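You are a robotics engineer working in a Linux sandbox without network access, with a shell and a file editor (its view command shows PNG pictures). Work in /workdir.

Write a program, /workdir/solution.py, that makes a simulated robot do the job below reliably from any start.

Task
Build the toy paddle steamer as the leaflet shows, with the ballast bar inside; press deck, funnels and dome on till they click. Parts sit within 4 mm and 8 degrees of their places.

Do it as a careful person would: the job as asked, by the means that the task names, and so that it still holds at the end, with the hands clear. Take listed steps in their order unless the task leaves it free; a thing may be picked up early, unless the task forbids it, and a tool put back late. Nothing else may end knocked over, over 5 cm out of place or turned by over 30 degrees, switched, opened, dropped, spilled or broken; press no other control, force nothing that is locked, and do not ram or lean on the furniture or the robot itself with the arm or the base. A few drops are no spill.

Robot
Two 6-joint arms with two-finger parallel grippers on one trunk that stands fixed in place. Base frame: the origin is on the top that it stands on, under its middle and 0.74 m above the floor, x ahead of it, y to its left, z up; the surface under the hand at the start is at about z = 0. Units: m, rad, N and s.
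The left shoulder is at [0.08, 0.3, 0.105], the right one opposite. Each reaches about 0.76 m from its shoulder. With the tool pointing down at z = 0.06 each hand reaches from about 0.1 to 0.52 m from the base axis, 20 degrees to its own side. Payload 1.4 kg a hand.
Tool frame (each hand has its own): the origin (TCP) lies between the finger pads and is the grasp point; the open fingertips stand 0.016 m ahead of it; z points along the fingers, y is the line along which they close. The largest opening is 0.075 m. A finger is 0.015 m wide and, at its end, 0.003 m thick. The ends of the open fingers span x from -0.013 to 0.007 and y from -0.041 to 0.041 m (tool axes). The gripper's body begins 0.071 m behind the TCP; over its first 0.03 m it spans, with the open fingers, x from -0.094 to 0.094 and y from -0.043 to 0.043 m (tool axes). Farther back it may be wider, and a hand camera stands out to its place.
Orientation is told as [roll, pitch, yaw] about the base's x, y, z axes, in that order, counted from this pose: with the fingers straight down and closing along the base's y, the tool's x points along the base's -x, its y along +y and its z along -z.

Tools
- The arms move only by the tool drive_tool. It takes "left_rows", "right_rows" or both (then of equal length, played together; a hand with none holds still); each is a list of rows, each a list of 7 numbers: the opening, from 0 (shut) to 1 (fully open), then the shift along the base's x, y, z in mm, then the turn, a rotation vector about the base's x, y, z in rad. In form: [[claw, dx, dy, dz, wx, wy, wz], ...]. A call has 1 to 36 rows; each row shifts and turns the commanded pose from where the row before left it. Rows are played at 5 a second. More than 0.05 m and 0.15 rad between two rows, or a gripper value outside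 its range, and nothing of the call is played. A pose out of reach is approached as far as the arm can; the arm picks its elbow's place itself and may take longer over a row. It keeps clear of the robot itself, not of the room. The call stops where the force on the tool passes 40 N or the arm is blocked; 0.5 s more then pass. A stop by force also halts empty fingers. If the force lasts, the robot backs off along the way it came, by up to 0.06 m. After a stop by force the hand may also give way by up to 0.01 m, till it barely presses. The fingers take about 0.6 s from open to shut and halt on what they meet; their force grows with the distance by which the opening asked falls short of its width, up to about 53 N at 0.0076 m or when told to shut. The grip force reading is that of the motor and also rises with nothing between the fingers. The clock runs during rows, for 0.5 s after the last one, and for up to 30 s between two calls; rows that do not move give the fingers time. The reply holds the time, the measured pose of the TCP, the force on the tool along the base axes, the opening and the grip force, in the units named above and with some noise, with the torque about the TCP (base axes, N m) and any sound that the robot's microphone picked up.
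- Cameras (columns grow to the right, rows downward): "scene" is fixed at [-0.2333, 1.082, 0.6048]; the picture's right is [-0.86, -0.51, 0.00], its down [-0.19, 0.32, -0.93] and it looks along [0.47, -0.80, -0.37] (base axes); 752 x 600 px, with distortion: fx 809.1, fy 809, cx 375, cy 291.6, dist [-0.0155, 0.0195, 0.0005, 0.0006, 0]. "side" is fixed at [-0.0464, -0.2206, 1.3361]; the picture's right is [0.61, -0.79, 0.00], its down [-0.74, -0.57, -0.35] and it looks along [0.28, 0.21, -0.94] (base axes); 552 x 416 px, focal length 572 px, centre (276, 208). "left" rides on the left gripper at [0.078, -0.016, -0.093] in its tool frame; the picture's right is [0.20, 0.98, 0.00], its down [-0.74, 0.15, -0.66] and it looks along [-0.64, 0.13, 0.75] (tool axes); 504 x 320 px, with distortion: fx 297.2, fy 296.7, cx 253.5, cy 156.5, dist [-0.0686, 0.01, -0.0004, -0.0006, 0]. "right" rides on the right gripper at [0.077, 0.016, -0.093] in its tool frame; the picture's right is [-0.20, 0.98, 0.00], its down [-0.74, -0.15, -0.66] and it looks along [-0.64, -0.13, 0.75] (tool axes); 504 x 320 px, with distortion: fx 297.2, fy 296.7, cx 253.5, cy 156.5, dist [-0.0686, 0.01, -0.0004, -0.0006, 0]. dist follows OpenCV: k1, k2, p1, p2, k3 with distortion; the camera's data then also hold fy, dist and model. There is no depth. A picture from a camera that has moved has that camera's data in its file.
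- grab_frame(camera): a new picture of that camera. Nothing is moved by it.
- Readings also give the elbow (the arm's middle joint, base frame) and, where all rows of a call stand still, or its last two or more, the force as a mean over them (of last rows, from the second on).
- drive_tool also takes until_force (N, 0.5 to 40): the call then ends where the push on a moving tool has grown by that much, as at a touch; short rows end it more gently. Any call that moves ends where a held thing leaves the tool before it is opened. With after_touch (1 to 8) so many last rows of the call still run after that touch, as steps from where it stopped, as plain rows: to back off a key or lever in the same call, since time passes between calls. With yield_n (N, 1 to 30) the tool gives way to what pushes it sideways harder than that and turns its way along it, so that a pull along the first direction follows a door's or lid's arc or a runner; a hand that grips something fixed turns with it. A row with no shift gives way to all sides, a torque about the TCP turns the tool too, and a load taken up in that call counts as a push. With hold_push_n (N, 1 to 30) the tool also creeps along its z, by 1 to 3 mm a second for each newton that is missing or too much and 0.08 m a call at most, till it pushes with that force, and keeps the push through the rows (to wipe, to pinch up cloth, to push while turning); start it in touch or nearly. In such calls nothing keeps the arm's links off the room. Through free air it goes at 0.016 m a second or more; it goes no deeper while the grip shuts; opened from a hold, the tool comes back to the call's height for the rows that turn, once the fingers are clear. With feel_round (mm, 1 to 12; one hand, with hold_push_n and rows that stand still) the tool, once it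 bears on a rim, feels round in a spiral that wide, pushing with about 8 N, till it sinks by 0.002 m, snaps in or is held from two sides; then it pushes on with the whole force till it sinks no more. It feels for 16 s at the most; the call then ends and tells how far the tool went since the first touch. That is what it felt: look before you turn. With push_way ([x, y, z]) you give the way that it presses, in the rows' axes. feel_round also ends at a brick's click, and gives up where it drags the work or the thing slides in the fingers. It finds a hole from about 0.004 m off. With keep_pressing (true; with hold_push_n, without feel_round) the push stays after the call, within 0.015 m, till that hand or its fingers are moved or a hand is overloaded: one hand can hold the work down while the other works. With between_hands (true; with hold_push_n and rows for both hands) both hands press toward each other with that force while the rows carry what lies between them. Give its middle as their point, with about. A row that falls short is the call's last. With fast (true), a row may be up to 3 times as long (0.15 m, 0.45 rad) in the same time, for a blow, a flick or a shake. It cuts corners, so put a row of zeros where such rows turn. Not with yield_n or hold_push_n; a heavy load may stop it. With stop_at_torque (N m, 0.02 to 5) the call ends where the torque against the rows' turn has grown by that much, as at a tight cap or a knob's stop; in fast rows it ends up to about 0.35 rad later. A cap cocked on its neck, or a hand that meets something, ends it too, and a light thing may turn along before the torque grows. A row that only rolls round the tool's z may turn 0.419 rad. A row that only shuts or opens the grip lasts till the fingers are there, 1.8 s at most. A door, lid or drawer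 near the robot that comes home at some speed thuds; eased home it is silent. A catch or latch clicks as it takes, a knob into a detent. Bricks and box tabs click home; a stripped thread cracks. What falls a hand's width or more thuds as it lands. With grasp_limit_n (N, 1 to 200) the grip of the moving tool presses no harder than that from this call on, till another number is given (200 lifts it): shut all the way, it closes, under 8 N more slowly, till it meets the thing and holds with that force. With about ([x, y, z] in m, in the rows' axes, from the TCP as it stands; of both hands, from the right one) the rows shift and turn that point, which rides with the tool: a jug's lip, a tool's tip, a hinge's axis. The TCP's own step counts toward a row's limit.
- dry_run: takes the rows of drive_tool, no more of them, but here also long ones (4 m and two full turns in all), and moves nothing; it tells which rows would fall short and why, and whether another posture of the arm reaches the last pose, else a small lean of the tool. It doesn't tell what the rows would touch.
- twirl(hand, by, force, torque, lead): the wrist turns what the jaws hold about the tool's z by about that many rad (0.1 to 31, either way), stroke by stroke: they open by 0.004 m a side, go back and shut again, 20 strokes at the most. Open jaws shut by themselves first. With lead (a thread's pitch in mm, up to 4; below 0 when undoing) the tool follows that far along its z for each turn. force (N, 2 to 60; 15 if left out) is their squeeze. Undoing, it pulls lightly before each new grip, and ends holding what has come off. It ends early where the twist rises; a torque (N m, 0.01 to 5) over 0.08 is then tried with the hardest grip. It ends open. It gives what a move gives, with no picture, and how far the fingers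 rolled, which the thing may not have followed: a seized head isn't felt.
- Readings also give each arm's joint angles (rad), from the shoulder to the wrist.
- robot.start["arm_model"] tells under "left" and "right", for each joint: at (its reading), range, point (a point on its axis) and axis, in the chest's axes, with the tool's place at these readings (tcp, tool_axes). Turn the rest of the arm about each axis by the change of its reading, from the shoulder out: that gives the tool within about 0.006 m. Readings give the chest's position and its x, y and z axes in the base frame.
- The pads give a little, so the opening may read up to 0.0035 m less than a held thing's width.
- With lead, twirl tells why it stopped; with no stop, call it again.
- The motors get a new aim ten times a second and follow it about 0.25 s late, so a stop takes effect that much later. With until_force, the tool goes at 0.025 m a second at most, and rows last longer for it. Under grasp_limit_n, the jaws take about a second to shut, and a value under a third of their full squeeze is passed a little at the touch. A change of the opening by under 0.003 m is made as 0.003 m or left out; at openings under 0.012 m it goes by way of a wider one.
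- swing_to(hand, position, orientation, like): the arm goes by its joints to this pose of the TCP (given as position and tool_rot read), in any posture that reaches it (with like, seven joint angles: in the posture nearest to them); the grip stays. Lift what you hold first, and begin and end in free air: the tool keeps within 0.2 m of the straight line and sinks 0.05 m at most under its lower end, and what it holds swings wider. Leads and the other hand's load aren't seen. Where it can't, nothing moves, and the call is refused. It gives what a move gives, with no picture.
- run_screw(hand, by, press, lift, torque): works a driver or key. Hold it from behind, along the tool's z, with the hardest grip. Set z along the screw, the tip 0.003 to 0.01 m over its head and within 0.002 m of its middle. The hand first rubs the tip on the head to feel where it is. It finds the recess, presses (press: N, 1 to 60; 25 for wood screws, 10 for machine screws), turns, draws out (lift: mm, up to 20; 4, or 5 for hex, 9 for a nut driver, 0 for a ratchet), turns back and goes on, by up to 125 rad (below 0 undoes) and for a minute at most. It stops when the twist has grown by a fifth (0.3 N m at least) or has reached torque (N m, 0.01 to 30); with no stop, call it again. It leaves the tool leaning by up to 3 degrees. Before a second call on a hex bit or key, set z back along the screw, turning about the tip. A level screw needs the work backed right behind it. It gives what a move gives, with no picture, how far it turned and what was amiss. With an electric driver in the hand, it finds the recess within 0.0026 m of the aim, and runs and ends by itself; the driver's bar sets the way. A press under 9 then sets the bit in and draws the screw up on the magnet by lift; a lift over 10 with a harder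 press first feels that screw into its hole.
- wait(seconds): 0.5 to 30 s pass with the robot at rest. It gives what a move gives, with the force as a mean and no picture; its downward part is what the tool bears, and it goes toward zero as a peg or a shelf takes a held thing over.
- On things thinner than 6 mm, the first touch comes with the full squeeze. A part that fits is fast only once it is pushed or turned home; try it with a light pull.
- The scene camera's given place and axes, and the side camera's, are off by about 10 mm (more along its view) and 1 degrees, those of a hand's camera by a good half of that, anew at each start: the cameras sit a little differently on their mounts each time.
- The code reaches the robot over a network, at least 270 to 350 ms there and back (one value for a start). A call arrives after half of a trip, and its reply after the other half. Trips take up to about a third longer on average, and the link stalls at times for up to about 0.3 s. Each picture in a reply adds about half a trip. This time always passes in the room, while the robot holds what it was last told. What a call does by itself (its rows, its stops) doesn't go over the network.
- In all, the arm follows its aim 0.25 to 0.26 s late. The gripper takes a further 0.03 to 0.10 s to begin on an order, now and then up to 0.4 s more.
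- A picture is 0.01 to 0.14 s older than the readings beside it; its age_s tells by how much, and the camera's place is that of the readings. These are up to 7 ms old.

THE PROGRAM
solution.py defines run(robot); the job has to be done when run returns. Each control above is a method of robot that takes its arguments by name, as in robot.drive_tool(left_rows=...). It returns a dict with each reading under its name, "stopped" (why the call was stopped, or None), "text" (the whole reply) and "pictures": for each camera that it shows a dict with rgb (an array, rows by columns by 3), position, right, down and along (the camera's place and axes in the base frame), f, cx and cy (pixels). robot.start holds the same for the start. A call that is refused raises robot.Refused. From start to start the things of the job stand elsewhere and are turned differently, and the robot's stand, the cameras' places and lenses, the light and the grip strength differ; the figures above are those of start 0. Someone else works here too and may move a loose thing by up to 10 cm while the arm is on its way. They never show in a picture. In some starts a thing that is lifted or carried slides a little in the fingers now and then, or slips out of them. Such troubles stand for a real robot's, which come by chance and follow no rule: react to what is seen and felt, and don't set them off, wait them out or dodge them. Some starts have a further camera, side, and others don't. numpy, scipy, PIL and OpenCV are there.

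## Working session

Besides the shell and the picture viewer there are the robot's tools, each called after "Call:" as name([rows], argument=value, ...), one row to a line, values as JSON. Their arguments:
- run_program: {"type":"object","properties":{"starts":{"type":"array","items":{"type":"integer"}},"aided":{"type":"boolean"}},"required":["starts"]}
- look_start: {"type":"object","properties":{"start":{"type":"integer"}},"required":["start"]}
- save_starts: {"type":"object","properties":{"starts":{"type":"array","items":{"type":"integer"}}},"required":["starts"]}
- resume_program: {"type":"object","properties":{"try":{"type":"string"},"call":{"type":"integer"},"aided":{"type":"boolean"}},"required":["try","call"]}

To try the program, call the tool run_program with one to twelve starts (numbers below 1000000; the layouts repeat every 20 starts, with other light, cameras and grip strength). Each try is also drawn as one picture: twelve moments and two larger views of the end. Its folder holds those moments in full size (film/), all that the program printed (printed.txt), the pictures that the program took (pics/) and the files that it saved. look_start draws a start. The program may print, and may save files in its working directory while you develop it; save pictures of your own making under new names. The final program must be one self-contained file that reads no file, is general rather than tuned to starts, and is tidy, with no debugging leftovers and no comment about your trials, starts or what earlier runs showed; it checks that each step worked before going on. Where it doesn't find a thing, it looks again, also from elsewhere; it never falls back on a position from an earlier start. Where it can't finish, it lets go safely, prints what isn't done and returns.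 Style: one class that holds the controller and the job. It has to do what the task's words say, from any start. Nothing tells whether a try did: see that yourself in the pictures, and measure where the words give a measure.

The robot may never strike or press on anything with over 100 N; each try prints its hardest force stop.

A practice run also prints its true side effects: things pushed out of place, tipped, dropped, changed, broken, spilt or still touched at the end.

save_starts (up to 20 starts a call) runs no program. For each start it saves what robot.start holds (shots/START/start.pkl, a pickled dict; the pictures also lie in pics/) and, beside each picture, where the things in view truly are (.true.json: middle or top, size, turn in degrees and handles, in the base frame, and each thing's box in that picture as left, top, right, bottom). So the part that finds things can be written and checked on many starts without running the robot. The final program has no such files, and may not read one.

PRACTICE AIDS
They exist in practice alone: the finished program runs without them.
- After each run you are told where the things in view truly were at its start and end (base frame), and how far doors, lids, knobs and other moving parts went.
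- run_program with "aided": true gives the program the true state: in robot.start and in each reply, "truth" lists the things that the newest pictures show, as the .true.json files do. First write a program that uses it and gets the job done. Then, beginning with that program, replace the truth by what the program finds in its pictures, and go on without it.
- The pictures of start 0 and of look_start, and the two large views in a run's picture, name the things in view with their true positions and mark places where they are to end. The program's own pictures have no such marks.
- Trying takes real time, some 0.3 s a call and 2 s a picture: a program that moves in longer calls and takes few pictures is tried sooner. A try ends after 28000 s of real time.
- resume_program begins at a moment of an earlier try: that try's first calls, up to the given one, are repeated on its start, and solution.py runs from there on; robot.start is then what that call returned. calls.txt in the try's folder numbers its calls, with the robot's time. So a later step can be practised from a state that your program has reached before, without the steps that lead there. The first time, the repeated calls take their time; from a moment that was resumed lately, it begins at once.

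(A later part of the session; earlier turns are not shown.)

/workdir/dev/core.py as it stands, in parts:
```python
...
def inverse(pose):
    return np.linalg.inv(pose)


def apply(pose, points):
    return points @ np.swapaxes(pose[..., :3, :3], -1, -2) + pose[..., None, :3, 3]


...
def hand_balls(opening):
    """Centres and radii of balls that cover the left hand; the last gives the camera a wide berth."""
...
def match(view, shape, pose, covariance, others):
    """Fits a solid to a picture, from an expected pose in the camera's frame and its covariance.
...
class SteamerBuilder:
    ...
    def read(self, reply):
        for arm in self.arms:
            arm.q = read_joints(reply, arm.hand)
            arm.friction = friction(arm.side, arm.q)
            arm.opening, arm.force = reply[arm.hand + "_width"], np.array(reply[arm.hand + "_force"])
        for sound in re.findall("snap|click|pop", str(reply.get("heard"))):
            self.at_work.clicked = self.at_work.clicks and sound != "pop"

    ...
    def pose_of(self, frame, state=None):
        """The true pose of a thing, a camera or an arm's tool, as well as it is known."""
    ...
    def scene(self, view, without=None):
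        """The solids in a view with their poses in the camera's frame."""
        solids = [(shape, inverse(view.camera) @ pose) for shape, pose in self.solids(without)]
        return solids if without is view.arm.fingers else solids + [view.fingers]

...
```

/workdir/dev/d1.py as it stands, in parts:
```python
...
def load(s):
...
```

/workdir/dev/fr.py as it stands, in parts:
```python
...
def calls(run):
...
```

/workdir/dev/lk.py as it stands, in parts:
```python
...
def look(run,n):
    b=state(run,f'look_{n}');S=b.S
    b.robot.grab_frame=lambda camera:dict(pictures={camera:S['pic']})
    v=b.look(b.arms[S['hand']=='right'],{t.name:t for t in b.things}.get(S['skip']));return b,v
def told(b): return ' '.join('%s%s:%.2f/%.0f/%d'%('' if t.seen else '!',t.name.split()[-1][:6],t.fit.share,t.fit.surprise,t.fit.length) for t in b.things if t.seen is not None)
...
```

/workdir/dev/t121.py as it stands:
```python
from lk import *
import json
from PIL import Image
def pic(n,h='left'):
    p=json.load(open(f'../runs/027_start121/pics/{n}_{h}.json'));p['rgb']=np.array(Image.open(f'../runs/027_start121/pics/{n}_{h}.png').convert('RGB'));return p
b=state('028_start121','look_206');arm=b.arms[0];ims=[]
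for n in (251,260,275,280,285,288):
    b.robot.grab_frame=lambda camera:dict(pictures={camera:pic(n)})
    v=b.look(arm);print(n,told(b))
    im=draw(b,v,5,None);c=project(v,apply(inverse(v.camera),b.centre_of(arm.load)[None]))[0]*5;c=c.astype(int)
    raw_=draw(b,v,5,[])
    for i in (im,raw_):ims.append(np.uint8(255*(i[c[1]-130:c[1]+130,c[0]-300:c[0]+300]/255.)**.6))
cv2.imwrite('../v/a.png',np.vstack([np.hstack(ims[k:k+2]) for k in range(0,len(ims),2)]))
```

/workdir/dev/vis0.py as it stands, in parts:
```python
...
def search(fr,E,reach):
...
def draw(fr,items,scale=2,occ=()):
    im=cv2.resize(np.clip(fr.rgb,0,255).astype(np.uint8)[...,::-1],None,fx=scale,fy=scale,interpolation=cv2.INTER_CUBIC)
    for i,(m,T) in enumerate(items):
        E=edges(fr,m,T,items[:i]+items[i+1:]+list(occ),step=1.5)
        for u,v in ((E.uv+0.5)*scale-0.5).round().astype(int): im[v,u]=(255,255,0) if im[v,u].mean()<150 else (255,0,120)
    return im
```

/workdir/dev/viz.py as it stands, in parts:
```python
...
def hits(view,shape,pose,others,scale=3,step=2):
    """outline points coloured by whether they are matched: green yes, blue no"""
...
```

View /workdir/v/a.png

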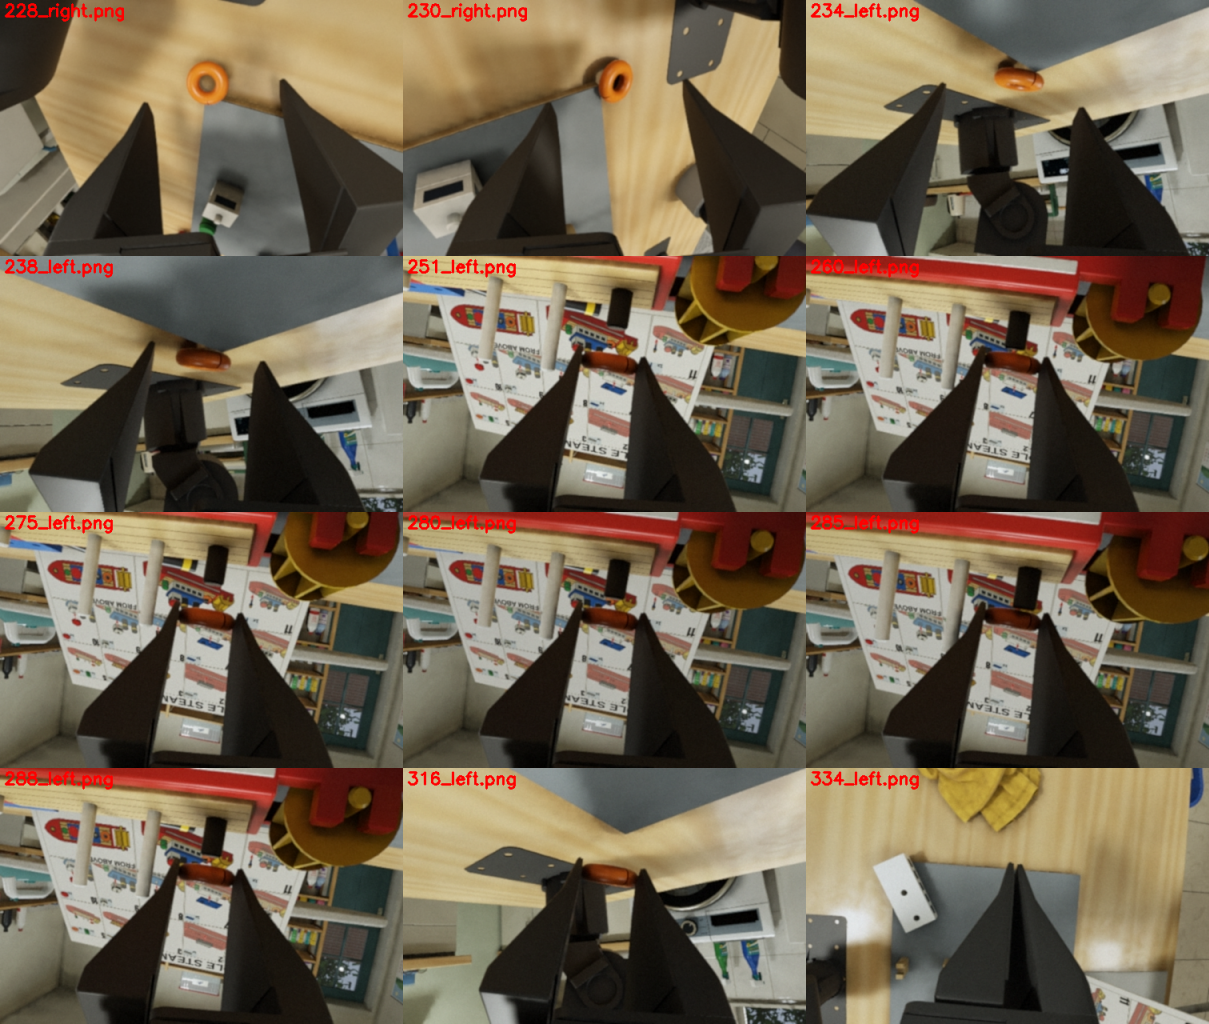

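```bash
cd /workdir/dev && export OMP_NUM_THREADS=1 && mv mont.py pm.py && cat > mont.py <<'E'
import cv2,numpy as np
def mont(ims,path,cols=2,scale=1.,rot=False):
    ims=[cv2.imread(i) if isinstance(i,str) else i for i in ims]
    ims=[cv2.resize(i[::-1,::-1] if rot else i,None,fx=scale,fy=scale,interpolation=cv2.INTER_AREA) for i in ims]
    H=max(i.shape[0] for i in ims);W=max(i.shape[1] for i in ims)
    ims=[np.pad(i,((0,H-i.shape[0]),(0,W-i.shape[1]),(0,0))) for i in ims]
    while len(ims)%cols:ims.append(ims[0]*0)
    cv2.imwrite(path,np.vstack([np.hstack(ims[k:k+cols]) for k in range(0,len(ims),cols)]))
E
python t121.py
```

```text
251 !hull:0.39/1/135 wheel:0.73/3/145 deck:0.67/7/254 lifebu:0.61/7/35
260 hull:0.44/12/318 wheel:0.61/11/172 deck:0.64/1/261 !lifebu:0.40/3/35
275 !hull:0.38/2/148 wheel:0.69/2/152 deck:0.68/0/256 lifebu:0.62/3/35
280 hull:0.43/9/275 wheel:0.61/6/169 deck:0.67/1/270 lifebu:0.58/3/35
285 !hull:0.44/19/300 wheel:0.60/13/138 deck:0.63/16/264 lifebu:0.70/4/27
288 !hull:0.42/19/292 wheel:0.62/17/172 deck:0.67/5/268 lifebu:0.49/3/35
```

View /workdir/v/a.png

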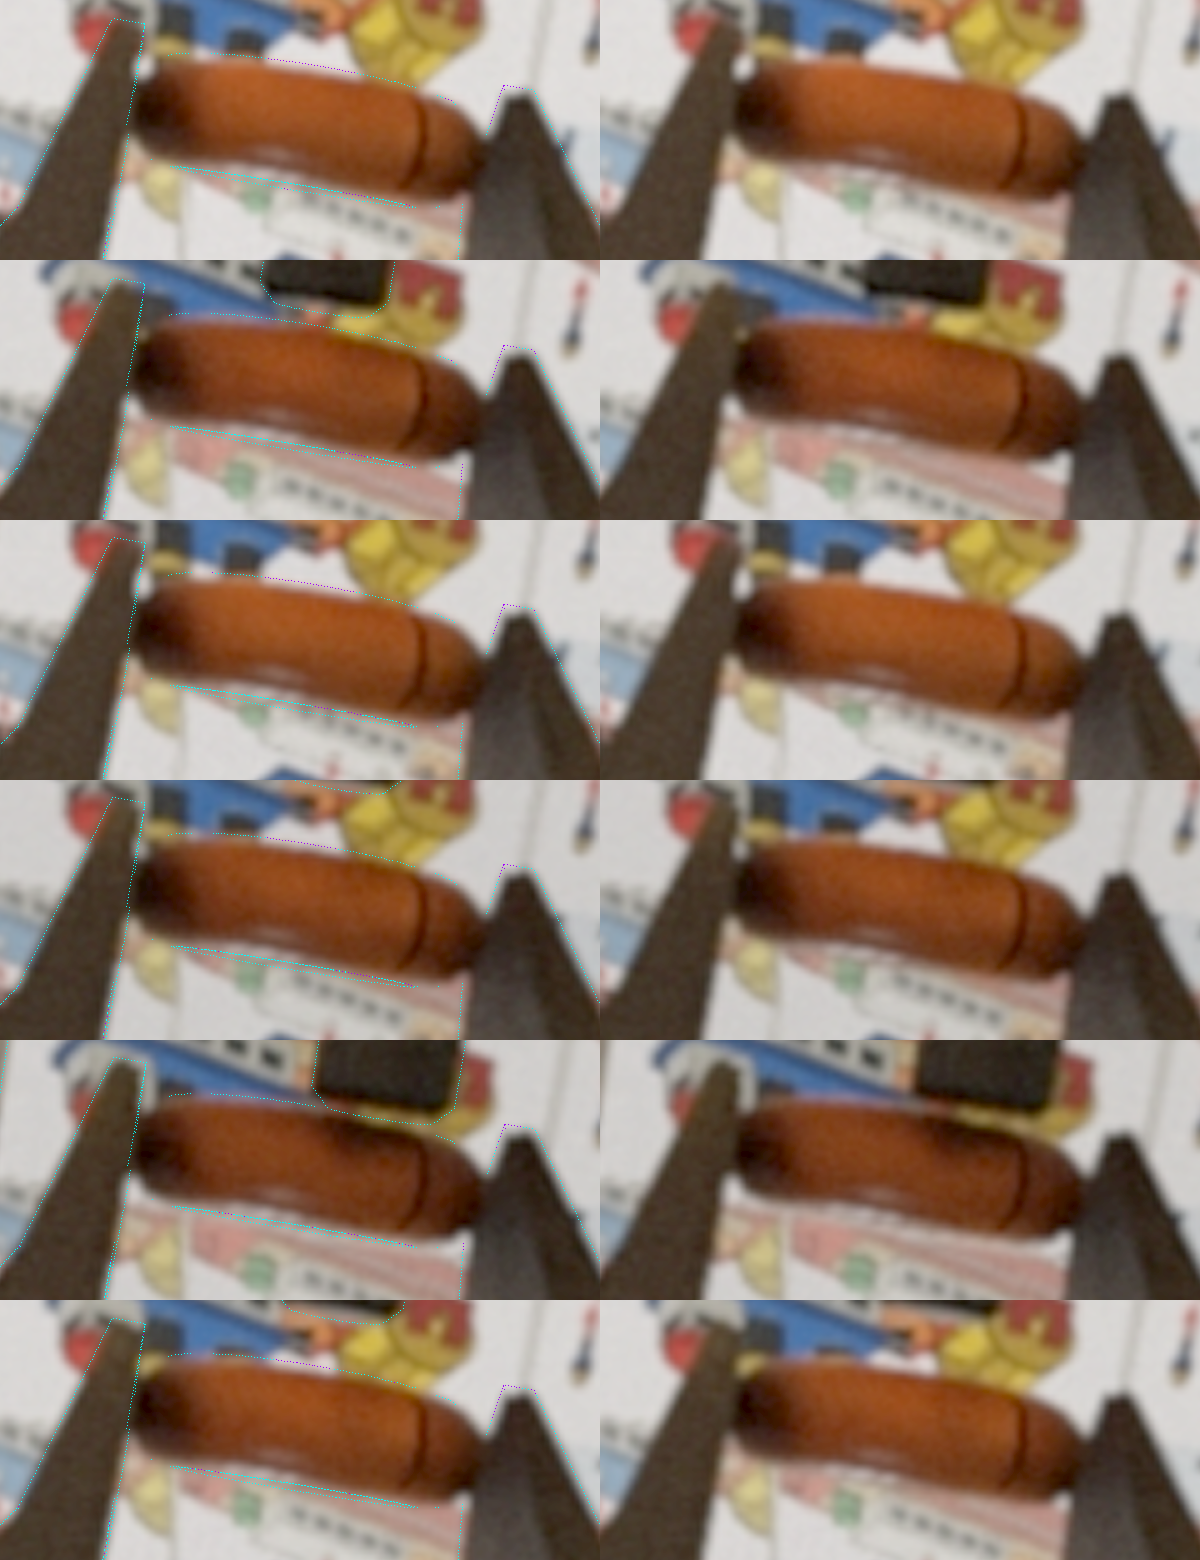

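```bash
cd /workdir/dev && export OMP_NUM_THREADS=1 && grep -n -B14 -m1 "out of reach" ../runs/026_start109/log.txt | cut -c1-260; grep "!!" ../runs/026_start109/log.txt | tail -4 | cut -c1-400; cat cl.py; python cl.py 026_start109 334 337 | cut -c1-250; grep -h "!!" ../runs/02[2-8]*/log.txt | sed 's/[0-9.-]\+/N/g' | cut -c1-170 | sort | uniq -c | sort -rn | head -20
```

```text
272-  recognise ballast bar #319 0.55:8t@475,380 0.48:-2@557,-573 0.47:-3@497,-571 0.48:-4@96,-238 [5s]
273-   look left ballast bar #321 
274-   look left ballast bar #323 cabin:0.96/0/188
275-   recognise ballast bar #323 0.47:-4t@488,363 0.48:-5t@485,369 0.46:-9@467,377 0.38:-11t@474,362
276-  examine ballast bar #323x4 False unknown
277-   look right ballast bar #326 
278-   look right ballast bar #328 
279-   recognise ballast bar #328 0.37:-5@583,-607 0.37:-7@554,-591 0.25:-11@605,-592 0.25:-13@611,-586
280-  examine ballast bar #328x5 False unknown
281-   look right ballast bar #330 
282-   look right ballast bar #332 
283-   recognise ballast bar #332 0.35:-10@471,-594 0.38:-10@527,-586 0.37:-12@523,-586 0.32:-13@465,-582
284-  examine ballast bar #332x4 False unknown
285-   look left ballast bar #335 barrel:0.81/4/52
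286:     EXC drive left RuntimeError('the left arm stopped: out of reach')
"""cl.py run lo hi : calls with joints"""
import pickle,numpy as np,sys
np.set_printoptions(precision=3,suppress=True,linewidth=200)
C=pickle.load(open(f'../runs/{sys.argv[1]}/calls.pkl','rb'))
for n,name,kw,r in C:
    if int(sys.argv[2])<=n<=int(sys.argv[3]) and 'left_position' in r:
        h='left' if 'left_rows' in kw or kw.get('hand')=='left' else 'right';R=np.array(kw.get(h+'_rows',[[0]*7]))
        print(n,name[:5],h[0],len(R),R[:,1:4].sum(axis=0).round(1),(np.array(r[h+'_position'])*1000).round(1),np.delete(r[h+'_joint angles'],2),r[h+'_force'],r[h+'_moment'],r[h+'_width'])
334 drive l 28 [-164.6 -633.9 -205.8] [ 103.4 -187.7   59.2] [ 1.388  0.475  1.6    0.454  1.176 -0.469] [0.3, 0.0, 2.3] [0.09, 0.0, 0.1] 0.075
336 drive l 3 [ 5.9 -4.2 36.8] [ 103.9 -188.    59.6] [ 1.388  0.475  1.6    0.452  1.175 -0.473] [-0.6, 0.3, 1.6] [0.08, -0.02, 0.1] 0.075
337 drive l 28 [164.3 634.2 193.4] [275.2 447.3 250.7] [-0.614 -0.215  1.529  1.333  1.546 -0.007] [3.1, 1.8, 3.8] [0.0, -0.06, -0.09] 0.075
    171    !! N None ['stops so far: N, the hardest at N N']
    149    !! N None ['heard: snap']
      5    !! N None ['the left forearm leant on something, up to N N']
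      4    !! N stopped in row N (left hand): the held thing left the tool; the commanded pose is now the measured one ['stopped in row N (left hand): the held thing left the too
      4    !! N stopped in row N (left hand): the force on the tool passed its limit at N N (the readings are from after the stop); the commanded pose is now the measured one ['s
      4    !! N None ['heard: thud']
      1    !! N stopped in row N (left hand): the held thing left the tool; the commanded pose is now the measured one ['heard: thud', 'stopped in row N (left hand): the held thi
      1    !! N None ['the right forearm leant on something, up to N N']
```

```bash
cd /workdir/dev && export OMP_NUM_THREADS=1 && python - <<'E'
import pickle,numpy as np
np.set_printoptions(precision=3,suppress=True,linewidth=200)
C=pickle.load(open('../runs/026_start109/calls.pkl','rb'))
for n,name,kw,r in C:
    if n in(336,341,346):
        print(n,np.array(kw['left_rows'])[-3:],{k:v for k,v in r.items() if k.startswith('left') and k[5:] not in('force','moment','width','grasp_force','tool_rot') or not k.startswith(('left','right','chest','truth'))})
E
python cl.py 026_start109 338 352 | cut -c1-150; grep -l "leant" ../runs/02[2-8]*/log.txt; grep -h "   dry" ../runs/02[2-8]*/log.txt | sed 's/[0-9.-]\+/N/g' | cut -c1-170 | sort | uniq -c | sort -rn | head; sed -n '/^def trunk_solid/,/^def /p' core.py
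```

```text
336 [[ 1.     5.9   -4.2   36.8   -0.055  0.006  0.032]
 [ 1.     0.     0.     0.    -0.     0.    -0.   ]
 [ 1.     0.     0.     0.    -0.     0.    -0.   ]] {'stopped': None, 't': 916.4, 'left_position': [0.1039, -0.188, 0.0596], 'left_joint angles': [1.388, 0.475, 0.0, 1.6, 0.452, 1.175, -0.473], 'left_elbow': [0.086, 0.1621, 0.34], 'left hand out of reach, approached as far as the arm can': "row 1 (row 1: the arm would meet the robot's body; short by 0.03 m and 0.052 rad)", "left joints allow a turn about the tool's z of": [1.571, 0.0]}
341 [[  1.     -0.4     0.5   -18.5    -0.     -0.     -0.001]
 [  1.      0.      0.      0.     -0.      0.     -0.   ]
 [  1.      0.      0.      0.     -0.      0.     -0.   ]] {'stopped': None, 't': 932.6, 'left_position': [0.1038, -0.1872, 0.0745], 'left_joint angles': [1.388, 0.464, 0.0, 1.548, 0.522, 1.175, -0.469], 'left_elbow': [0.085, 0.1638, 0.341], 'left hand out of reach, approached as far as the arm can': "row 26 (row 26: the arm would meet the robot's body; short by 0.015 m and 0.0 rad)", "left joints allow a turn about the tool's z of": [1.571, -2.618]}
346 [[  1.     -0.4     0.5   -18.5    -0.     -0.     -0.001]
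 [  1.      0.      0.      0.     -0.      0.     -0.   ]
 [  1.      0.      0.      0.     -0.      0.     -0.   ]] {'stopped': None, 't': 948.8, 'left_position': [0.1022, -0.1879, 0.0756], 'left_joint angles': [1.391, 0.464, 0.0, 1.548, 0.522, 1.176, -0.468], 'left_elbow': [0.0849, 0.1642, 0.341], 'left hand out of reach, approached as far as the arm can': "row 26 (row 26: the arm would meet the robot's body; short by 0.015 m and 0.0 rad)", "left joints allow a turn about the tool's z of": [1.571, -2.618]}
338 swing l 1 [0 0 0] [272.4 446.8 249.9] [-0.607 -0.215  1.529  1.346  1.567  0.002] [-1.4, 1.4, -2.3] [0.05, -0.07, -0.1] 0.075
339 drive r 3 [ 1.2 -7.  -9.7] [ 277.3 -449.5  251.9] [-0.6   -0.206  1.52   1.33   1.571 -0.009] [1.0, 0.5, 3.4] [0.04, 0.11, 0.04] 0.0747
340 swing r 1 [0 0 0] [ 277.7 -450.7  250.6] [-0.604 -0.201  1.518  1.33   1.573 -0.005] [-0.5, 2.2, -1.4] [-0.02, -0.01, 0.11] 0.0747
341 drive l 28 [-166.5 -633.1 -203.7] [ 103.8 -187.2   74.5] [ 1.388  0.464  1.548  0.522  1.175 -0.469] [0.2, -2.0, 3.0] [0.16, -0.01, 0.11] 0.075
342 drive l 28 [164.4 633.4 178.5] [272.5 447.8 246.3] [-0.62  -0.234  1.566  1.312  1.546 -0.024] [2.8, 2.3, 3.7] [0.03, -0.09, -0.1] 0.075
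343 swing l 1 [0 0 0] [269.8 446.1 251. ] [-0.613 -0.229  1.536  1.342  1.562 -0.005] [-3.2, -1.1, -5.7] [0.02, -0.14, -0.08] 0.075
344 drive r 3 [-2.6  8.1 13. ] [ 275.8 -446.8  255.1] [-0.597 -0.199  1.496  1.358  1.573  0.002] [-2.2, 0.0, -4.6] [-0.05, -0.07, -0.01] 0.0747
345 swing r 1 [0 0 0] [ 275.9 -446.4  255.2] [-0.597 -0.201  1.496  1.358  1.571  0.002] [0.0, -0.6, -1.5] [-0.07, 0.05, -0.02] 0.0747
346 drive l 28 [-168.  -633.2 -204.1] [ 102.2 -187.9   75.6] [ 1.391  0.464  1.548  0.522  1.176 -0.468] [0.4, -1.0, 2.4] [0.12, 0.0, 0.1] 0.075
347 drive l 28 [166.  634.1 177.4] [273.7 447.2 244. ] [-0.618 -0.23   1.571  1.309  1.545 -0.017] [2.2, 0.6, 2.2] [0.03, -0.07, -0.09] 0.075
348 swing l 1 [0 0 0] [270.2 445.6 248.8] [-0.613 -0.229  1.545  1.339  1.562 -0.002] [-3.0, -0.8, -4.4] [0.02, -0.03, -0.09] 0.075
349 drive r 3 [ 0.7 -4.8 -4.1] [ 274.7 -448.   255.3] [-0.602 -0.201  1.496  1.358  1.571 -0.005] [2.5, -0.8, 2.3] [0.03, 0.07, -0.07] 0.0747
350 swing r 1 [0 0 0] [ 275.9 -448.9  253.1] [-0.604 -0.201  1.506  1.346  1.571 -0.007] [2.8, 0.1, 3.7] [0.04, 0.07, -0.03] 0.0747
351 drive l 28 [-167.8 -633.2 -204.2] [ 101.  -188.1   61.9] [ 1.395  0.469  1.599  0.454  1.178 -0.461] [-0.4, -1.3, 1.8] [0.11, -0.02, 0.07] 0.075
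../runs/023_start72/log.txt
../runs/023_start79/log.txt
../runs/025_start92/log.txt
    142    dry N left hand would fall short: row N, N, N, N, N, N, N (row N: the arm would meet the
    122    dry N left hand would fall short: row N, N, N, N, N (row N: the arm would meet the robot's
     95    dry N left hand would fall short: row N, N, N, N, N, N (row N: the arm would meet the rob
     88    dry N left hand would fall short: row N, N, N, N, N, N, N, N (row N: the arm would meet
     66    dry N left hand would fall short: row N, N, N (row N: the arm would meet the robot's body; s
     56    dry N right hand would fall short: row N (row N: the arm would meet the robot's body; short by
     38    dry N left hand would fall short: row N (row N: the arm would meet the robot's body; short by 
     30    dry N right hand would fall short: row N, N, N (row N: the arm would meet the other arm; sho
     30    dry N right hand would fall short: row N, N (row N: the arm would meet the other arm; short b
     29    dry N left hand would fall short: row N, N (row N: the arm would meet the robot's body; short
def trunk_solid():
    """The robot's trunk and the feet of its arms."""
    foot = rod(42, 0, 150, 60)
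    return solid((BLACK, box(45, 45, (0, 400))), *[(BLACK, foot + [0, y, 0]) for y in (-300, 300)])


@lru_cache(maxsize=8)
def finger_solid(opening):
```

```bash
cd /workdir/dev && export OMP_NUM_THREADS=1 && grep -n "leant" ../runs/02[2-8]*/log.txt | cut -c1-160; grep -B12 -A6 -m1 leant ../runs/025_start92/log.txt | cut -c1-200
```

```text
../runs/023_start72/log.txt:137:   !! 150 None ['the left forearm leant on something, up to 5 N']
../runs/023_start72/log.txt:140:   !! 153 None ['the left forearm leant on something, up to 5 N']
../runs/023_start79/log.txt:375:   !! 420 None ['the right forearm leant on something, up to 6 N']
../runs/025_start92/log.txt:137:   !! 146 None ['the left forearm leant on something, up to 4 N']
../runs/025_start92/log.txt:138:   !! 149 None ['the left forearm leant on something, up to 5 N']
../runs/025_start92/log.txt:139:   !! 150 None ['the left forearm leant on something, up to 4 N']
> mount deck #132 t=323
 > locate deck #132 t=323
   look left deck #134 cabin:0.92/2/85
   look left deck #136 !hull:0.05/0/20
   recognise deck #136 0.84:174t@472,331 0.55:19t@472,330 0.51:-5t@447,330 0.39:-32t@479,347
  examine deck #136x4 True [475.5 331.6  39.4] y-41 t6 truth [474. 333.  39.] y-41 t6 est-true [ 1.5 -1.4  0.4]
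 plan deck #137 left cost 0.05 w8 tilt 10 stop None
 > pick_up deck #137 t=334
  look left #139 hull:0.52/0/15 wheel:0.73/3/20 deck:0.82/2/253 cabin:0.96/2/220
  glide left #140 miss [-0.1  0.5 -2.9  2.9  7.1  2.2] F[ 6.7 -0.5  0.6] w33.4
  glide left #141 miss [ 0.5 -1.4  0.7  1.5 -2.1 -3.8] F[ 9.4 -2.4  2. ] w33.4
  look left #142 wheel:0.72/0/13 deck:0.77/4/329 cabin:0.98/1/160
   !! 146 None ['the left forearm leant on something, up to 4 N']
   !! 149 None ['the left forearm leant on something, up to 5 N']
   !! 150 None ['the left forearm leant on something, up to 4 N']
  line_up left 0.001 #150x8 miss [ 1.1 -0.   2.  33.   4.4 -2.3]
  set_opening left 0 #151 F[-1.7 -0.2  0.7] w6.9 g51
  glide left #152 miss [-0.1  0.5 -2.4  0.6  4.6  1.7] F[-0.1 -0.7 -4.2] w6.9
 > carry left hull #152 t=367
```

```bash
cd /workdir/dev && export OMP_NUM_THREADS=1 && python cl.py 025_start92 140 152; grep -B6 -A3 -m1 leant ../runs/023_start79/log.txt | cut -c1-200; python cl.py 023_start79 418 421; cat > t.py <<'E'
from lk import *
for run,n in(('025_start92',142),):
    b,v=look(run,n);arm=v.arm;print(told(b))
    c,r=hand_balls(0.033);P=apply(b.pose_of(arm),c)
    L=b.pose_of(b.board)@b.leaflet;loc=apply(inverse(L),P)
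    print('leaflet foot',L[:3,3]*1000);k=np.argsort(-loc[:,0]-r)[:6];print(np.c_[c[k],r[k],loc[k],-loc[k,0]-r[k]]*1000)
    print([ (t['name'],t['centre'],t.get('size')) for t in pickle.load(open(f'../runs/{run}/snap/start.pkl','rb'))['truth'] if 'leaf' in t['name'] or 'board' in t['name']])
E
python t.py; ls ../runs/025_start92/
```

```text
140 drive l 3 [-0.9 -1.7  2.4] [483.3 318.2 101.5] [ 0.134  0.607  1.169  1.4    1.759 -1.621] [6.7, -0.5, 0.6] [-0.07, 0.06, -0.07] 0.0334
141 drive l 14 [ -1.3  11.8 -39.7] [481.2 324.4  65.8] [ 0.12   0.59   1.337  1.236  1.761 -1.639] [9.4, -2.4, 2.0] [-0.04, 0.08, 0.1] 0.0334
143 drive l 6 [ -1.5   0.6 -17. ] [480.8 326.8  64.7] [ 0.12   0.595  1.339  1.236  1.778 -1.634] [-5.9, 0.4, -0.2] [-0.11, -0.02, -0.09] 0.0334
144 drive l 4 [ 1.4 -3.4 10.5] [481.2 327.   65.8] [ 0.12   0.595  1.337  1.237  1.782 -1.634] [-2.2, -0.2, 0.0] [-0.02, -0.02, -0.02] 0.0334
145 drive l 4 [0.4 0.2 1.1] [481.5 326.8  65.9] [ 0.122  0.595  1.337  1.236  1.784 -1.634] [1.8, -0.1, 0.1] [-0.01, 0.02, 0.02] 0.0334
146 drive l 4 [ 0.3 -0.2  0.1] [481.6 328.2  64.8] [ 0.12   0.599  1.337  1.236  1.789 -1.634] [0.8, -1.3, -1.0] [0.04, 0.02, 0.03] 0.0334
147 drive l 4 [ 0.1  1.4 -1.1] [481.3 326.3  64.3] [ 0.122  0.599  1.337  1.236  1.782 -1.634] [-0.1, -0.8, 0.7] [-0.05, 0.0, 0.01] 0.0334
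148 drive l 4 [-0.3 -1.9 -0.5] [481.7 326.9  64.7] [ 0.124  0.6    1.337  1.236  1.787 -1.634] [2.0, -0.8, 0.6] [0.02, 0.02, 0.02] 0.0334
149 drive l 4 [0.4 0.6 0.4] [481.5 326.4  64.1] [ 0.124  0.6    1.337  1.236  1.787 -1.627] [1.2, 0.2, -0.5] [0.01, 0.03, 0.05] 0.0334
150 drive l 4 [-0.2 -0.5 -0.6] [481.6 327.4  64.3] [ 0.126  0.602  1.337  1.236  1.794 -1.627] [0.8, -0.7, -0.2] [0.05, 0.02, -0.01] 0.0334
151 drive l 2 [0. 0. 0.] [481.3 327.4  64.3] [ 0.126  0.6    1.337  1.236  1.794 -1.627] [-1.7, -0.2, 0.7] [-0.15, -0.1, -0.05] 0.0069
152 drive l 10 [ 0.7  0.  40. ] [481.4 327.9  87.5] [ 0.124  0.597  1.253  1.326  1.794 -1.627] [-0.1, -0.7, -4.2] [0.04, -0.09, 0.02] 0.0069
 plan front funnel #410x2 right cost 6.37 w22 tilt 25 stop None [2s]
 > pick_up front funnel #410 t=910
  look right #412 hull:0.87/23/169 !deck:0.14/14/23 cabin:0.81/10/44 roof:0.81/22/44 funnel:0.78/9/124
  glide right #413 miss [ -0.7   1.1   1.8  14.1 -26.6   3.9] F[-7.5 -3.  -0.5] w48.0
  glide right #414 miss [ 1.2 -3.7 -0.9 -2.6 -0.9 -7.4] F[-2.8 -2.7  1.3] w48.0
  look right #415 hull:0.77/5/333 !deck:0.28/4/17 cabin:0.91/1/39 funnel:0.81/4/140
   !! 420 None ['the right forearm leant on something, up to 6 N']
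  line_up right 0.001 #423x8 miss [  1.2   0.5   3.8  36.2  22.7 -12.5]
  set_opening right 0 #424 F[6.9 4.8 1.4] w20.5 g55
  glide right #425 miss [-2.4 -2.6 -2.8 -7.  10.1 -0.2] F[11.9  7.4 -0.1] w20.5
418 drive r 4 [ 4.3 -1.2 15.8] [382.2  64.9  41.4] [0.62  1.082 0.667 1.398 1.059 0.833] [6.1, 4.6, 1.2] [0.0, 0.05, 0.01] 0.048
419 drive r 5 [ -7.   -0.5 -19. ] [381.2  64.9  40.7] [0.62  1.086 0.667 1.401 1.056 0.831] [-4.6, -3.4, 1.7] [-0.08, -0.15, 0.01] 0.048
420 drive r 4 [ 7.1  2.1 19.6] [381.5  65.4  41.1] [0.621 1.082 0.668 1.396 1.058 0.833] [2.7, 2.1, 0.4] [-0.02, 0.0, 0.01] 0.048
421 drive r 4 [0.3 0.5 0.4] [381.2  65.5  41. ] [0.621 1.082 0.67  1.396 1.058 0.833] [7.3, 4.0, 1.5] [-0.03, 0.0, -0.01] 0.048
wheel:0.72/0/13 deck:0.77/4/329 cabin:0.98/1/160
leaflet foot [469.  24.   0.]
[[  4.55  17.85  12.2    1.35   6.06 301.89  55.98  -7.41]
 [  0.83  17.85  12.2    1.35   5.6  298.3   55.12  -6.95]
 [  4.2   18.2    8.5    1.7    4.89 300.87  59.37  -6.59]
 [ -2.89  17.85  12.2    1.35   5.14 294.71  54.27  -6.49]
 [ -6.61  17.85  12.2    1.35   4.69 291.12  53.41  -6.04]
 [ -0.38  18.2    8.5    1.7    4.33 296.44  58.32  -6.03]]
[('grey work board', [0.315, 0.03, 0.02], [0.72, 0.3, 0.04]), ('paddle steamer leaflet', [0.565, 0.03, 0.133], [0.42, 0.193, 0.265])]
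calls.pkl
calls.txt
film
film.png
log.txt
pics
printed.txt
snap
solution.py
```

```bash
cd /workdir && for f in runs/02[0-6]*/log.txt; do grep -B1 "has shifted in" $f | grep -v "^--" | grep look | sed "s#^ *#$(echo $f | cut -d/ -f2) #" | sed -E 's/ (!?(hull|wheel|deck|bar)[^ ]* )+/ /' | cut -c1-230; done | head -50; grep -h "EXC" runs/02[3-5]*/log.txt | sed -E 's/.*Error\(//' | cut -c1-90 | sort | uniq -c | sort -rn
```

```text
020_start1 look left #280 | inhand [ 0.   0.  -0.1] [-0.3  0.8  1. ] off [-5.2 16.2 19.5] 69
021_start41 look left #245 lifebu:0.88/7/33 | inhand [-5.9  0.   4. ] [-0.5 39.9  0.7] off [ 8.6 -0.  33.8] 45
021_start41 look left #433 cabin:0.83/1/246 | inhand [-0.   0.1  0.1] [-2.8  1.1 -0.9] off [ 0.1  0.5 46.6] 41
021_start46 look left #205 funnel:0.79/1/45 | inhand [-0.  0.  0.] [-0.  0.  0.] off [-2.2 -0.9 22.1] 16
021_start46 look left #219 funnel:0.82/3/46 | inhand [ 0. -0. -0.] [ 0. -0. -0.] off [-1.4  0.9 24.8] 6
023_start61 look left #320 cabin:0.91/5/212 | inhand [0.4 0.1 9.1] [  2.1 -43.5   0.7] off [-0.1  0.7 57.5] 52
023_start65 look right #572 !mast:0.39/1/80 | inhand [0. 0. 0.] [0. 0. 0.] off [ 1.3 -2.1 34.3] 10
023_start65 look right #586 !mast:0.36/1/77 | inhand [0. 0. 0.] [0. 0. 0.] off [ 2.5  0.4 36.5] 13
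023_start65 look right #636 !mast:0.41/0/79 | inhand [-0. -0. -0.] [-0. -0. -0.] off [ 1.4 -0.3 36.6] 13
023_start65 look right #662 !mast:0.37/1/75 | inhand [0. 0. 0.] [0. 0. 0.] off [-1.1  0.6 24.8] 16
023_start66 look left #172 funnel:0.80/1/83 | inhand [ 0.3 -3.  -0.3] [-185.1   -1.8  481.6] off [ 2.1  5.6 20.6] 517
023_start79 look right #436 roof:0.63/1/102 funnel:0.78/2/106 funnel:0.77/1/123 | inhand [ 0.1  0.1 -0.2] [-0.6 -8.1  3.3] off [ 0.4  0.  20.2] 206
024_start83 look right #692 lifebu:0.83/0/21 barrel:0.55/1/12 roof:0.79/3/75 funnel:0.73/1/115 funnel:0.75/2/89 | inhand [ 0.  -0.1  4.7] [-0.8 73.9 -0.9] off [-2.7 -4.5 26.4] 75
024_start84 look left #421 cabin:0.78/7/54 roof:0.85/23/196 funnel:0.72/1/119 | inhand [-0.7  0.1  0.2] [  0.9 139.2  -5. ] off [-1.8 -0.9 18.8] 212
024_start86 look left #163 funnel:0.76/1/74 | inhand [-4.1 -2.8 -0.9] [-188.6   -4.   475.6] off [-4.3  7.4 20.4] 508
024_start86 look right #531 lifebu:0.86/0/25 roof:0.96/0/51 funnel:0.70/3/118 | inhand [ 4.5 -0.1  5.4] [ 2.3 37.1  2.6] off [-5.6 -3.5 30.9] 38
025_start92 look right #699 roof:0.59/2/46 !mast:0.40/1/68 | inhand [-0.  0.  0.] [-0.  0. -0.] off [-0.3  0.7 25.8] 12
025_start92 look right #713 roof:0.61/2/43 !mast:0.41/1/69 | inhand [ 0. -0. -0.] [ 0. -0.  0.] off [ 1.5  1.2 33.5] 4
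025_start95 look right #476 | inhand [ 0. -0.  0.] [0. 0. 0.] off [-0.8 -2.7 23.2] 18
025_start95 look right #502 | inhand [0. 0. 0.] [0. 0. 0.] off [ 0.4 -1.9 23.5] 19
025_start95 look left #570 | inhand [ 0.6 -3.2 -0.6] [-169.7    1.9  479.3] off [-1.4  2.3 20.8] 509
026_start100 look left #392 cabin:0.91/5/206 | inhand [-0.3  0.   9.1] [  0.2 -48.3   5. ] off [ -1.6 -59.2  64. ] 47
026_start100 look left #525 lifebu:0.61/0/37 barrel:0.59/0/9 roof:0.65/1/114 funnel:0.76/3/122 | inhand [3.7 0.2 4. ] [ 0.6 94.6  0.6] off [ 4.8 -1.1 29.7] 88
026_start105 look right #596 cabin:0.84/0/105 roof:0.83/2/214 | inhand [ 0.1 -0.   5.9] [ -2.3 -36.9   0.3] off [ -1.  -61.4  31.2] 55
026_start116 look left #166 | inhand [-5.   0.2 18.8] [-11.5  18.2  17.5] off [-3.4 -4.3  9.5] 39
      7 'no hand can get at the cabin')
      6 'the mast has shifted in the fingers')
      5 'the deck has shifted in the fingers')
      3 'the deck cannot be put down the way it is held')
      3 'something is in the way of the right hand')
      2 'the rear funnel is not where it was')
      2 'the rear funnel has shifted in the fingers')
      2 'the left arm stopped: stopped in row 21 (left hand): the force on the tool passed its lim
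      2 'the left arm stopped: out of reach')
      2 'the front funnel has shifted in the fingers')
      2 'the front funnel cannot be put down the way it is held')
      2 'the deck is nowhere to be seen')
      2 'the barrel is not where it was')
      1 'the rear funnel is not between the fingers')
      1 'the rear funnel cannot be put down the way it is held')
      1 'the mast is not between the fingers')
      1 'the left arm stopped: stopped in row 6 (left hand): the force on the tool passed its limi
      1 'the left arm stopped: stopped in row 5 (left hand): the held thing left the tool; the com
      1 'the left arm stopped: stopped in row 4 (left hand): the held thing left the tool; the com
      1 'the left arm stopped: stopped in row 36 (left hand): the force on the tool passed its lim
      1 'the left arm stopped: stopped in row 34 (left hand): the held thing left the tool; the co
      1 'the left arm stopped: stopped in row 12 (left hand): the held thing left the tool; the co
      1 'the cabin has shifted in the fingers')
      1 'something is in the way of the left hand')
      1 'no hand can get at the lifebuoy')
      1 'no hand can get at the ballast bar')
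```

```bash
cd /workdir && python - <<'E'
import re,glob,collections
import numpy as np
S=collections.defaultdict(list)
for f in sorted(glob.glob('runs/02[1-8]*/log.txt')):
    part=None;L=open(f).read().split('\n')
    for i,l in enumerate(L):
        m=re.match(r' *> pick_up (.*) #',l)
        if m:part=m[1].split()[-1][:6]
        if '| inhand' in l:
            ms=re.findall(r'(!?)%s:([\d.]+)/(\d+)/(\d+)'%part,l)
            if part=='funnel' and len(ms)>1: ms=[min(ms,key=lambda m:float(m[1]))]
            if not ms: continue
            m=ms[0];S[part].append(float(m[1]))
            if m[0] and 'shifted' in L[i+1]:print(f.split('/')[1],re.search(r'#\d+',l)[0],part,m)
for k,v in S.items():print(k,len(v),np.percentile(v,[0,1,5,25,50]).round(2))
E
```

```text
021_start46 #205 deck ('!', '0.05', '3', '149')
021_start46 #219 deck ('!', '0.12', '8', '165')
023_start65 #572 mast ('!', '0.39', '1', '80')
023_start65 #586 mast ('!', '0.36', '1', '77')
023_start65 #636 mast ('!', '0.41', '0', '79')
023_start65 #662 mast ('!', '0.37', '1', '75')
025_start92 #699 mast ('!', '0.40', '1', '68')
025_start92 #713 mast ('!', '0.41', '1', '69')
025_start95 #476 deck ('!', '0.06', '5', '327')
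025_start95 #502 deck ('!', '0.06', '6', '338')
bar 174 [0.67 0.71 0.81 0.86 0.88]
wheel 458 [0.52 0.61 0.67 0.74 0.78]
deck 188 [0.05 0.06 0.56 0.74 0.81]
lifebu 284 [0.35 0.51 0.61 0.79 0.85]
barrel 765 [0.24 0.53 0.55 0.6  0.65]
cabin 309 [0.59 0.62 0.69 0.82 0.89]
roof 431 [0.55 0.57 0.63 0.72 0.82]
funnel 774 [0.43 0.53 0.6  0.67 0.71]
wheelh 291 [0.57 0.61 0.7  0.82 0.85]
dome 237 [0.53 0.6  0.65 0.73 0.8 ]
mast 264 [0.36 0.4  0.48 0.59 0.7 ]
```

```bash
cd /workdir/dev && export OMP_NUM_THREADS=1 && cat > t.py <<'E'
from lk import *
ims=[]
for run,n in(('025_start92',699),('023_start65',586),('025_start95',476),('028_start121',212)):
    b,v=look(run,n);arm=v.arm;print(told(b));p=arm.load
    ims.append(cv2.resize(draw(b,v,2,None),None,fx=.6,fy=.6,interpolation=cv2.INTER_AREA))
    h=hits(v,p.shape,inverse(v.camera)@b.pose_of(p),b.scene(v,p),scale=4);s=min(384/h.shape[0],600/h.shape[1]);ims.append(cv2.resize(h,None,fx=s,fy=s,interpolation=cv2.INTER_AREA))
mont(ims,'../v/a.png',2,1)
E
python t.py
```

```text
hull:0.81/1/163 deck:0.96/1/67 barrel:0.56/0/78 roof:0.60/2/46 mast:0.60/1/68
hull:0.85/2/152 deck:0.87/2/46 barrel:0.81/4/50 mast:0.67/5/76
hull:0.88/5/137 wheel:0.78/1/41 !deck:0.06/5/327
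!hull:0.40/7/244 wheel:0.58/2/166 deck:0.66/6/255 lifebu:0.43/4/35
```

View /workdir/v/a.png

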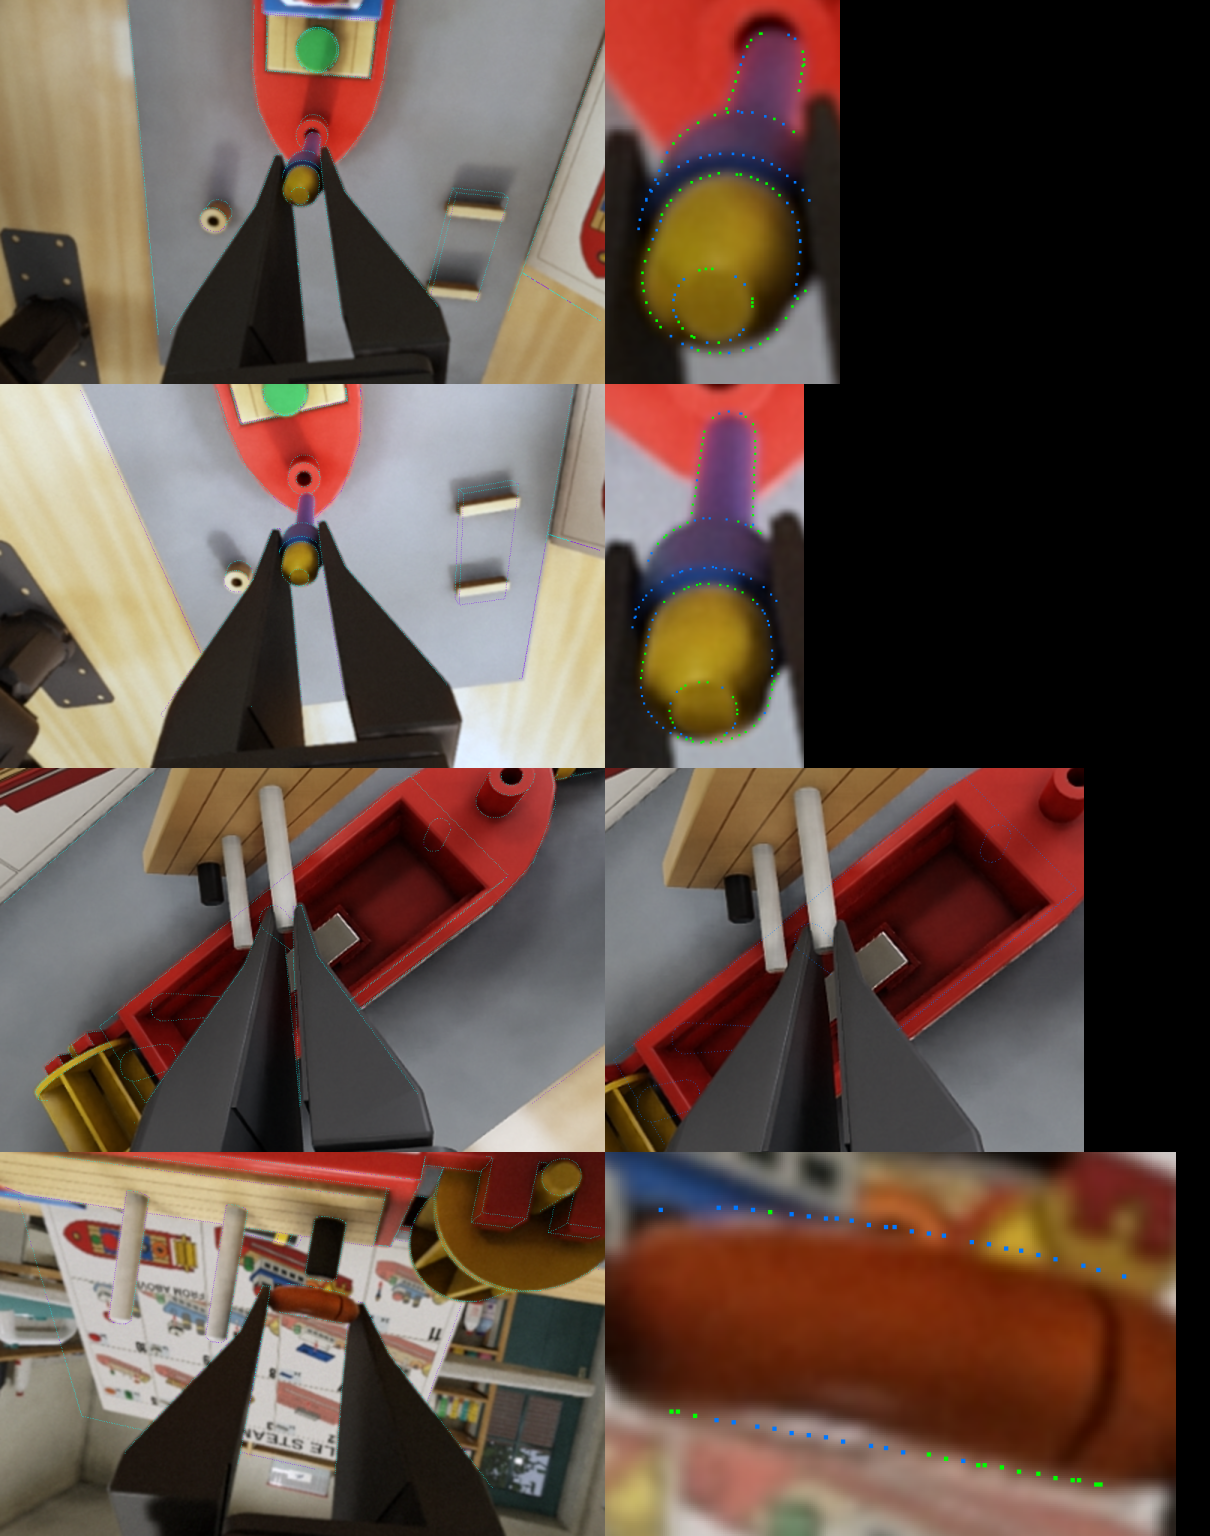

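```bash
cd /workdir/dev && export OMP_NUM_THREADS=1 && sed -n 680,700p ../runs/026_start110/log.txt | cut -c1-250;  python cl.py 026_start110 800 812 | cut -c1-150
```

```text
 plan wheelhouse #790 right cost 1.24 w32 tilt 20 stop None
 > pick_up wheelhouse #790 t=1823
  look right #792 hull:0.89/1/42 barrel:0.63/1/19 wheelh:0.94/1/166 mast:0.86/2/74
  glide right #793 miss [-0.8  0.1  0.5  0.8 -4.   1.9] F[-3.7 -4.3 -3.8] w58.0
  glide right #794 miss [ 1.5 -0.2  1.3  2.1 -0.8  1. ] F[ 1.  -1.2  3.1] w58.0
  look right #795 hull:0.86/1/65 barrel:0.75/0/37 !roof:0.10/0/22 wheelh:0.87/2/208
  line_up right 0.001 #798x3 miss [ 0.6 -0.6  0.8 -1.1  8.5  4.9]
  set_opening right 0 #799 F[ 2.  -0.5 -0.1] w31.5 g51
  glide right #800 miss [-1.  -0.6 -1.6 -0.3  1.9 -0.6] F[ 0.5 -0.3 -4.2] w31.5
 > carry right roof #800 t=1845
   > fall_in_step right #801 t=1850
 > enter right 0.0115 #802 t=1851
  look right #803 !hull:0.01/3/45 !wheel:0.17/0/10 roof:0.60/19/73 funnel:0.96/1/29 wheelh:0.72/5/192 | inhand [0.9 0.  1.3] [ -3.1 -16.5  -1.1] off [-17.1  -7.7  46.7] 102
  look right #805 hull:0.85/12/156 !deck:0.13/0/20 cabin:0.65/10/41 roof:0.78/6/89 funnel:0.79/0/79 funnel:0.92/1/137 wheelh:0.80/5/185 | inhand [ 0.8 -0.   1.2] [ -2.3 -19.6  -0. ] off [-29.3 -58.7  53.8] 116
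  look right #807 hull:0.58/8/58 roof:0.83/18/96 funnel:0.63/1/10 funnel:0.75/11/99 wheelh:0.83/4/184 | inhand [ 0.8 -0.   1.1] [ -2.6 -19.7   0.2] off [-1.  27.  37.7] 107
  glide right #809 miss [-3.3  1.6 -2.8 -2.2 -0.9  5.1] F[ 6.2 10.   3.9] w31.3
  line_up right #817x8 miss [-1.7 -0.7 -5.9  5.6 -6.2 -0.5]
  look right #818 hull:0.62/14/105 deck:0.92/1/13 barrel:0.53/2/26 cabin:0.84/1/26 roof:0.84/5/130 funnel:0.92/0/27 funnel:0.94/0/43 wheelh:0.80/4/191 | inhand [ 0.8 -0.   1.1] [ -4.9 -18.2   1.2] off [-1.  12.1 14.4] 25
  line_up right #824x6 miss [-0.3  0.5 -2.7 -2.1  3.6 -0.2]
  look right #825 hull:0.78/8/96 deck:1.00/1/15 barrel:0.57/3/34 cabin:0.94/2/29 roof:0.85/5/116 funnel:0.87/1/35 funnel:0.95/1/41 wheelh:0.83/4/191 | inhand [0.7 0.  1. ] [ -4.2 -17.5  -0.2] off [ 0.4  3.9 14.9] 9
   EXC line_up right RuntimeError('something is in the way of the right hand')
800 drive r 10 [ 2.1  1.1 33.4] [ 315.9 -167.7   64.7] [ 0.476 -0.131  2.203  0.649  1.506 -0.248] [0.5, -0.3, -4.2] [0.07, -0.08, 0.06] 0.0315
801 drive r 21 [  9.3 286.5  79.6] [341.5 137.3 167.1] [ 0.993  0.913  0.342  1.412  1.419 -0.541] [-4.0, -5.3, -2.8] [0.45, -0.33, -0.04] 0.0313
802 swing r 1 [0 0 0] [341.5 137.4 167.2] [ 0.993  0.913  0.342  1.41   1.419 -0.541] [-2.6, -2.1, -1.8] [0.42, -0.31, -0.1] 0.0313
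804 drive r 11 [-49.3  27.9  34.1] [274.1 151.8 175.6] [ 1.131  0.705  0.693  1.255  1.468 -0.431] [5.5, 11.3, 5.7] [-0.06, 0.07, 0.09] 0.0313
806 drive r 12 [100.8 -28.7 -35.6] [381.5 117.  161.4] [ 0.906  0.934  0.332  1.401  1.395 -0.614] [-2.1, -3.0, -0.8] [0.02, -0.04, -0.1] 0.0313
808 drive r 12 [-37.2  24.9   7.8] [343.  137.4 167.4] [ 0.991  0.908  0.354  1.401  1.419 -0.545] [-2.6, -5.7, -1.8] [-0.03, 0.05, 0.11] 0.0313
809 drive r 6 [ 12.5 -24.9  21.4] [353.9 121.4 168.2] [ 0.955  0.803  0.548  1.316  1.407 -0.579] [6.2, 10.0, 3.9] [-0.11, 0.02, -0.11] 0.0313
810 drive r 7 [ -0.5  -5.3 -54.7] [356.  117.1 142.2] [ 0.955  0.853  0.546  1.337  1.429 -0.571] [0.7, -0.1, 1.9] [0.03, -0.01, 0.1] 0.0313
811 drive r 4 [ 0.9  2.7 16.8] [356.7 118.6 144.5] [ 0.953  0.852  0.543  1.332  1.428 -0.571] [4.1, 5.8, 3.2] [-0.01, -0.01, -0.02] 0.0313
812 drive r 4 [0.7 1.5 2.4] [357.  117.5 144. ] [ 0.953  0.859  0.532  1.342  1.426 -0.572] [-0.8, -0.8, -1.3] [-0.01, 0.01, -0.03] 0.0313
```

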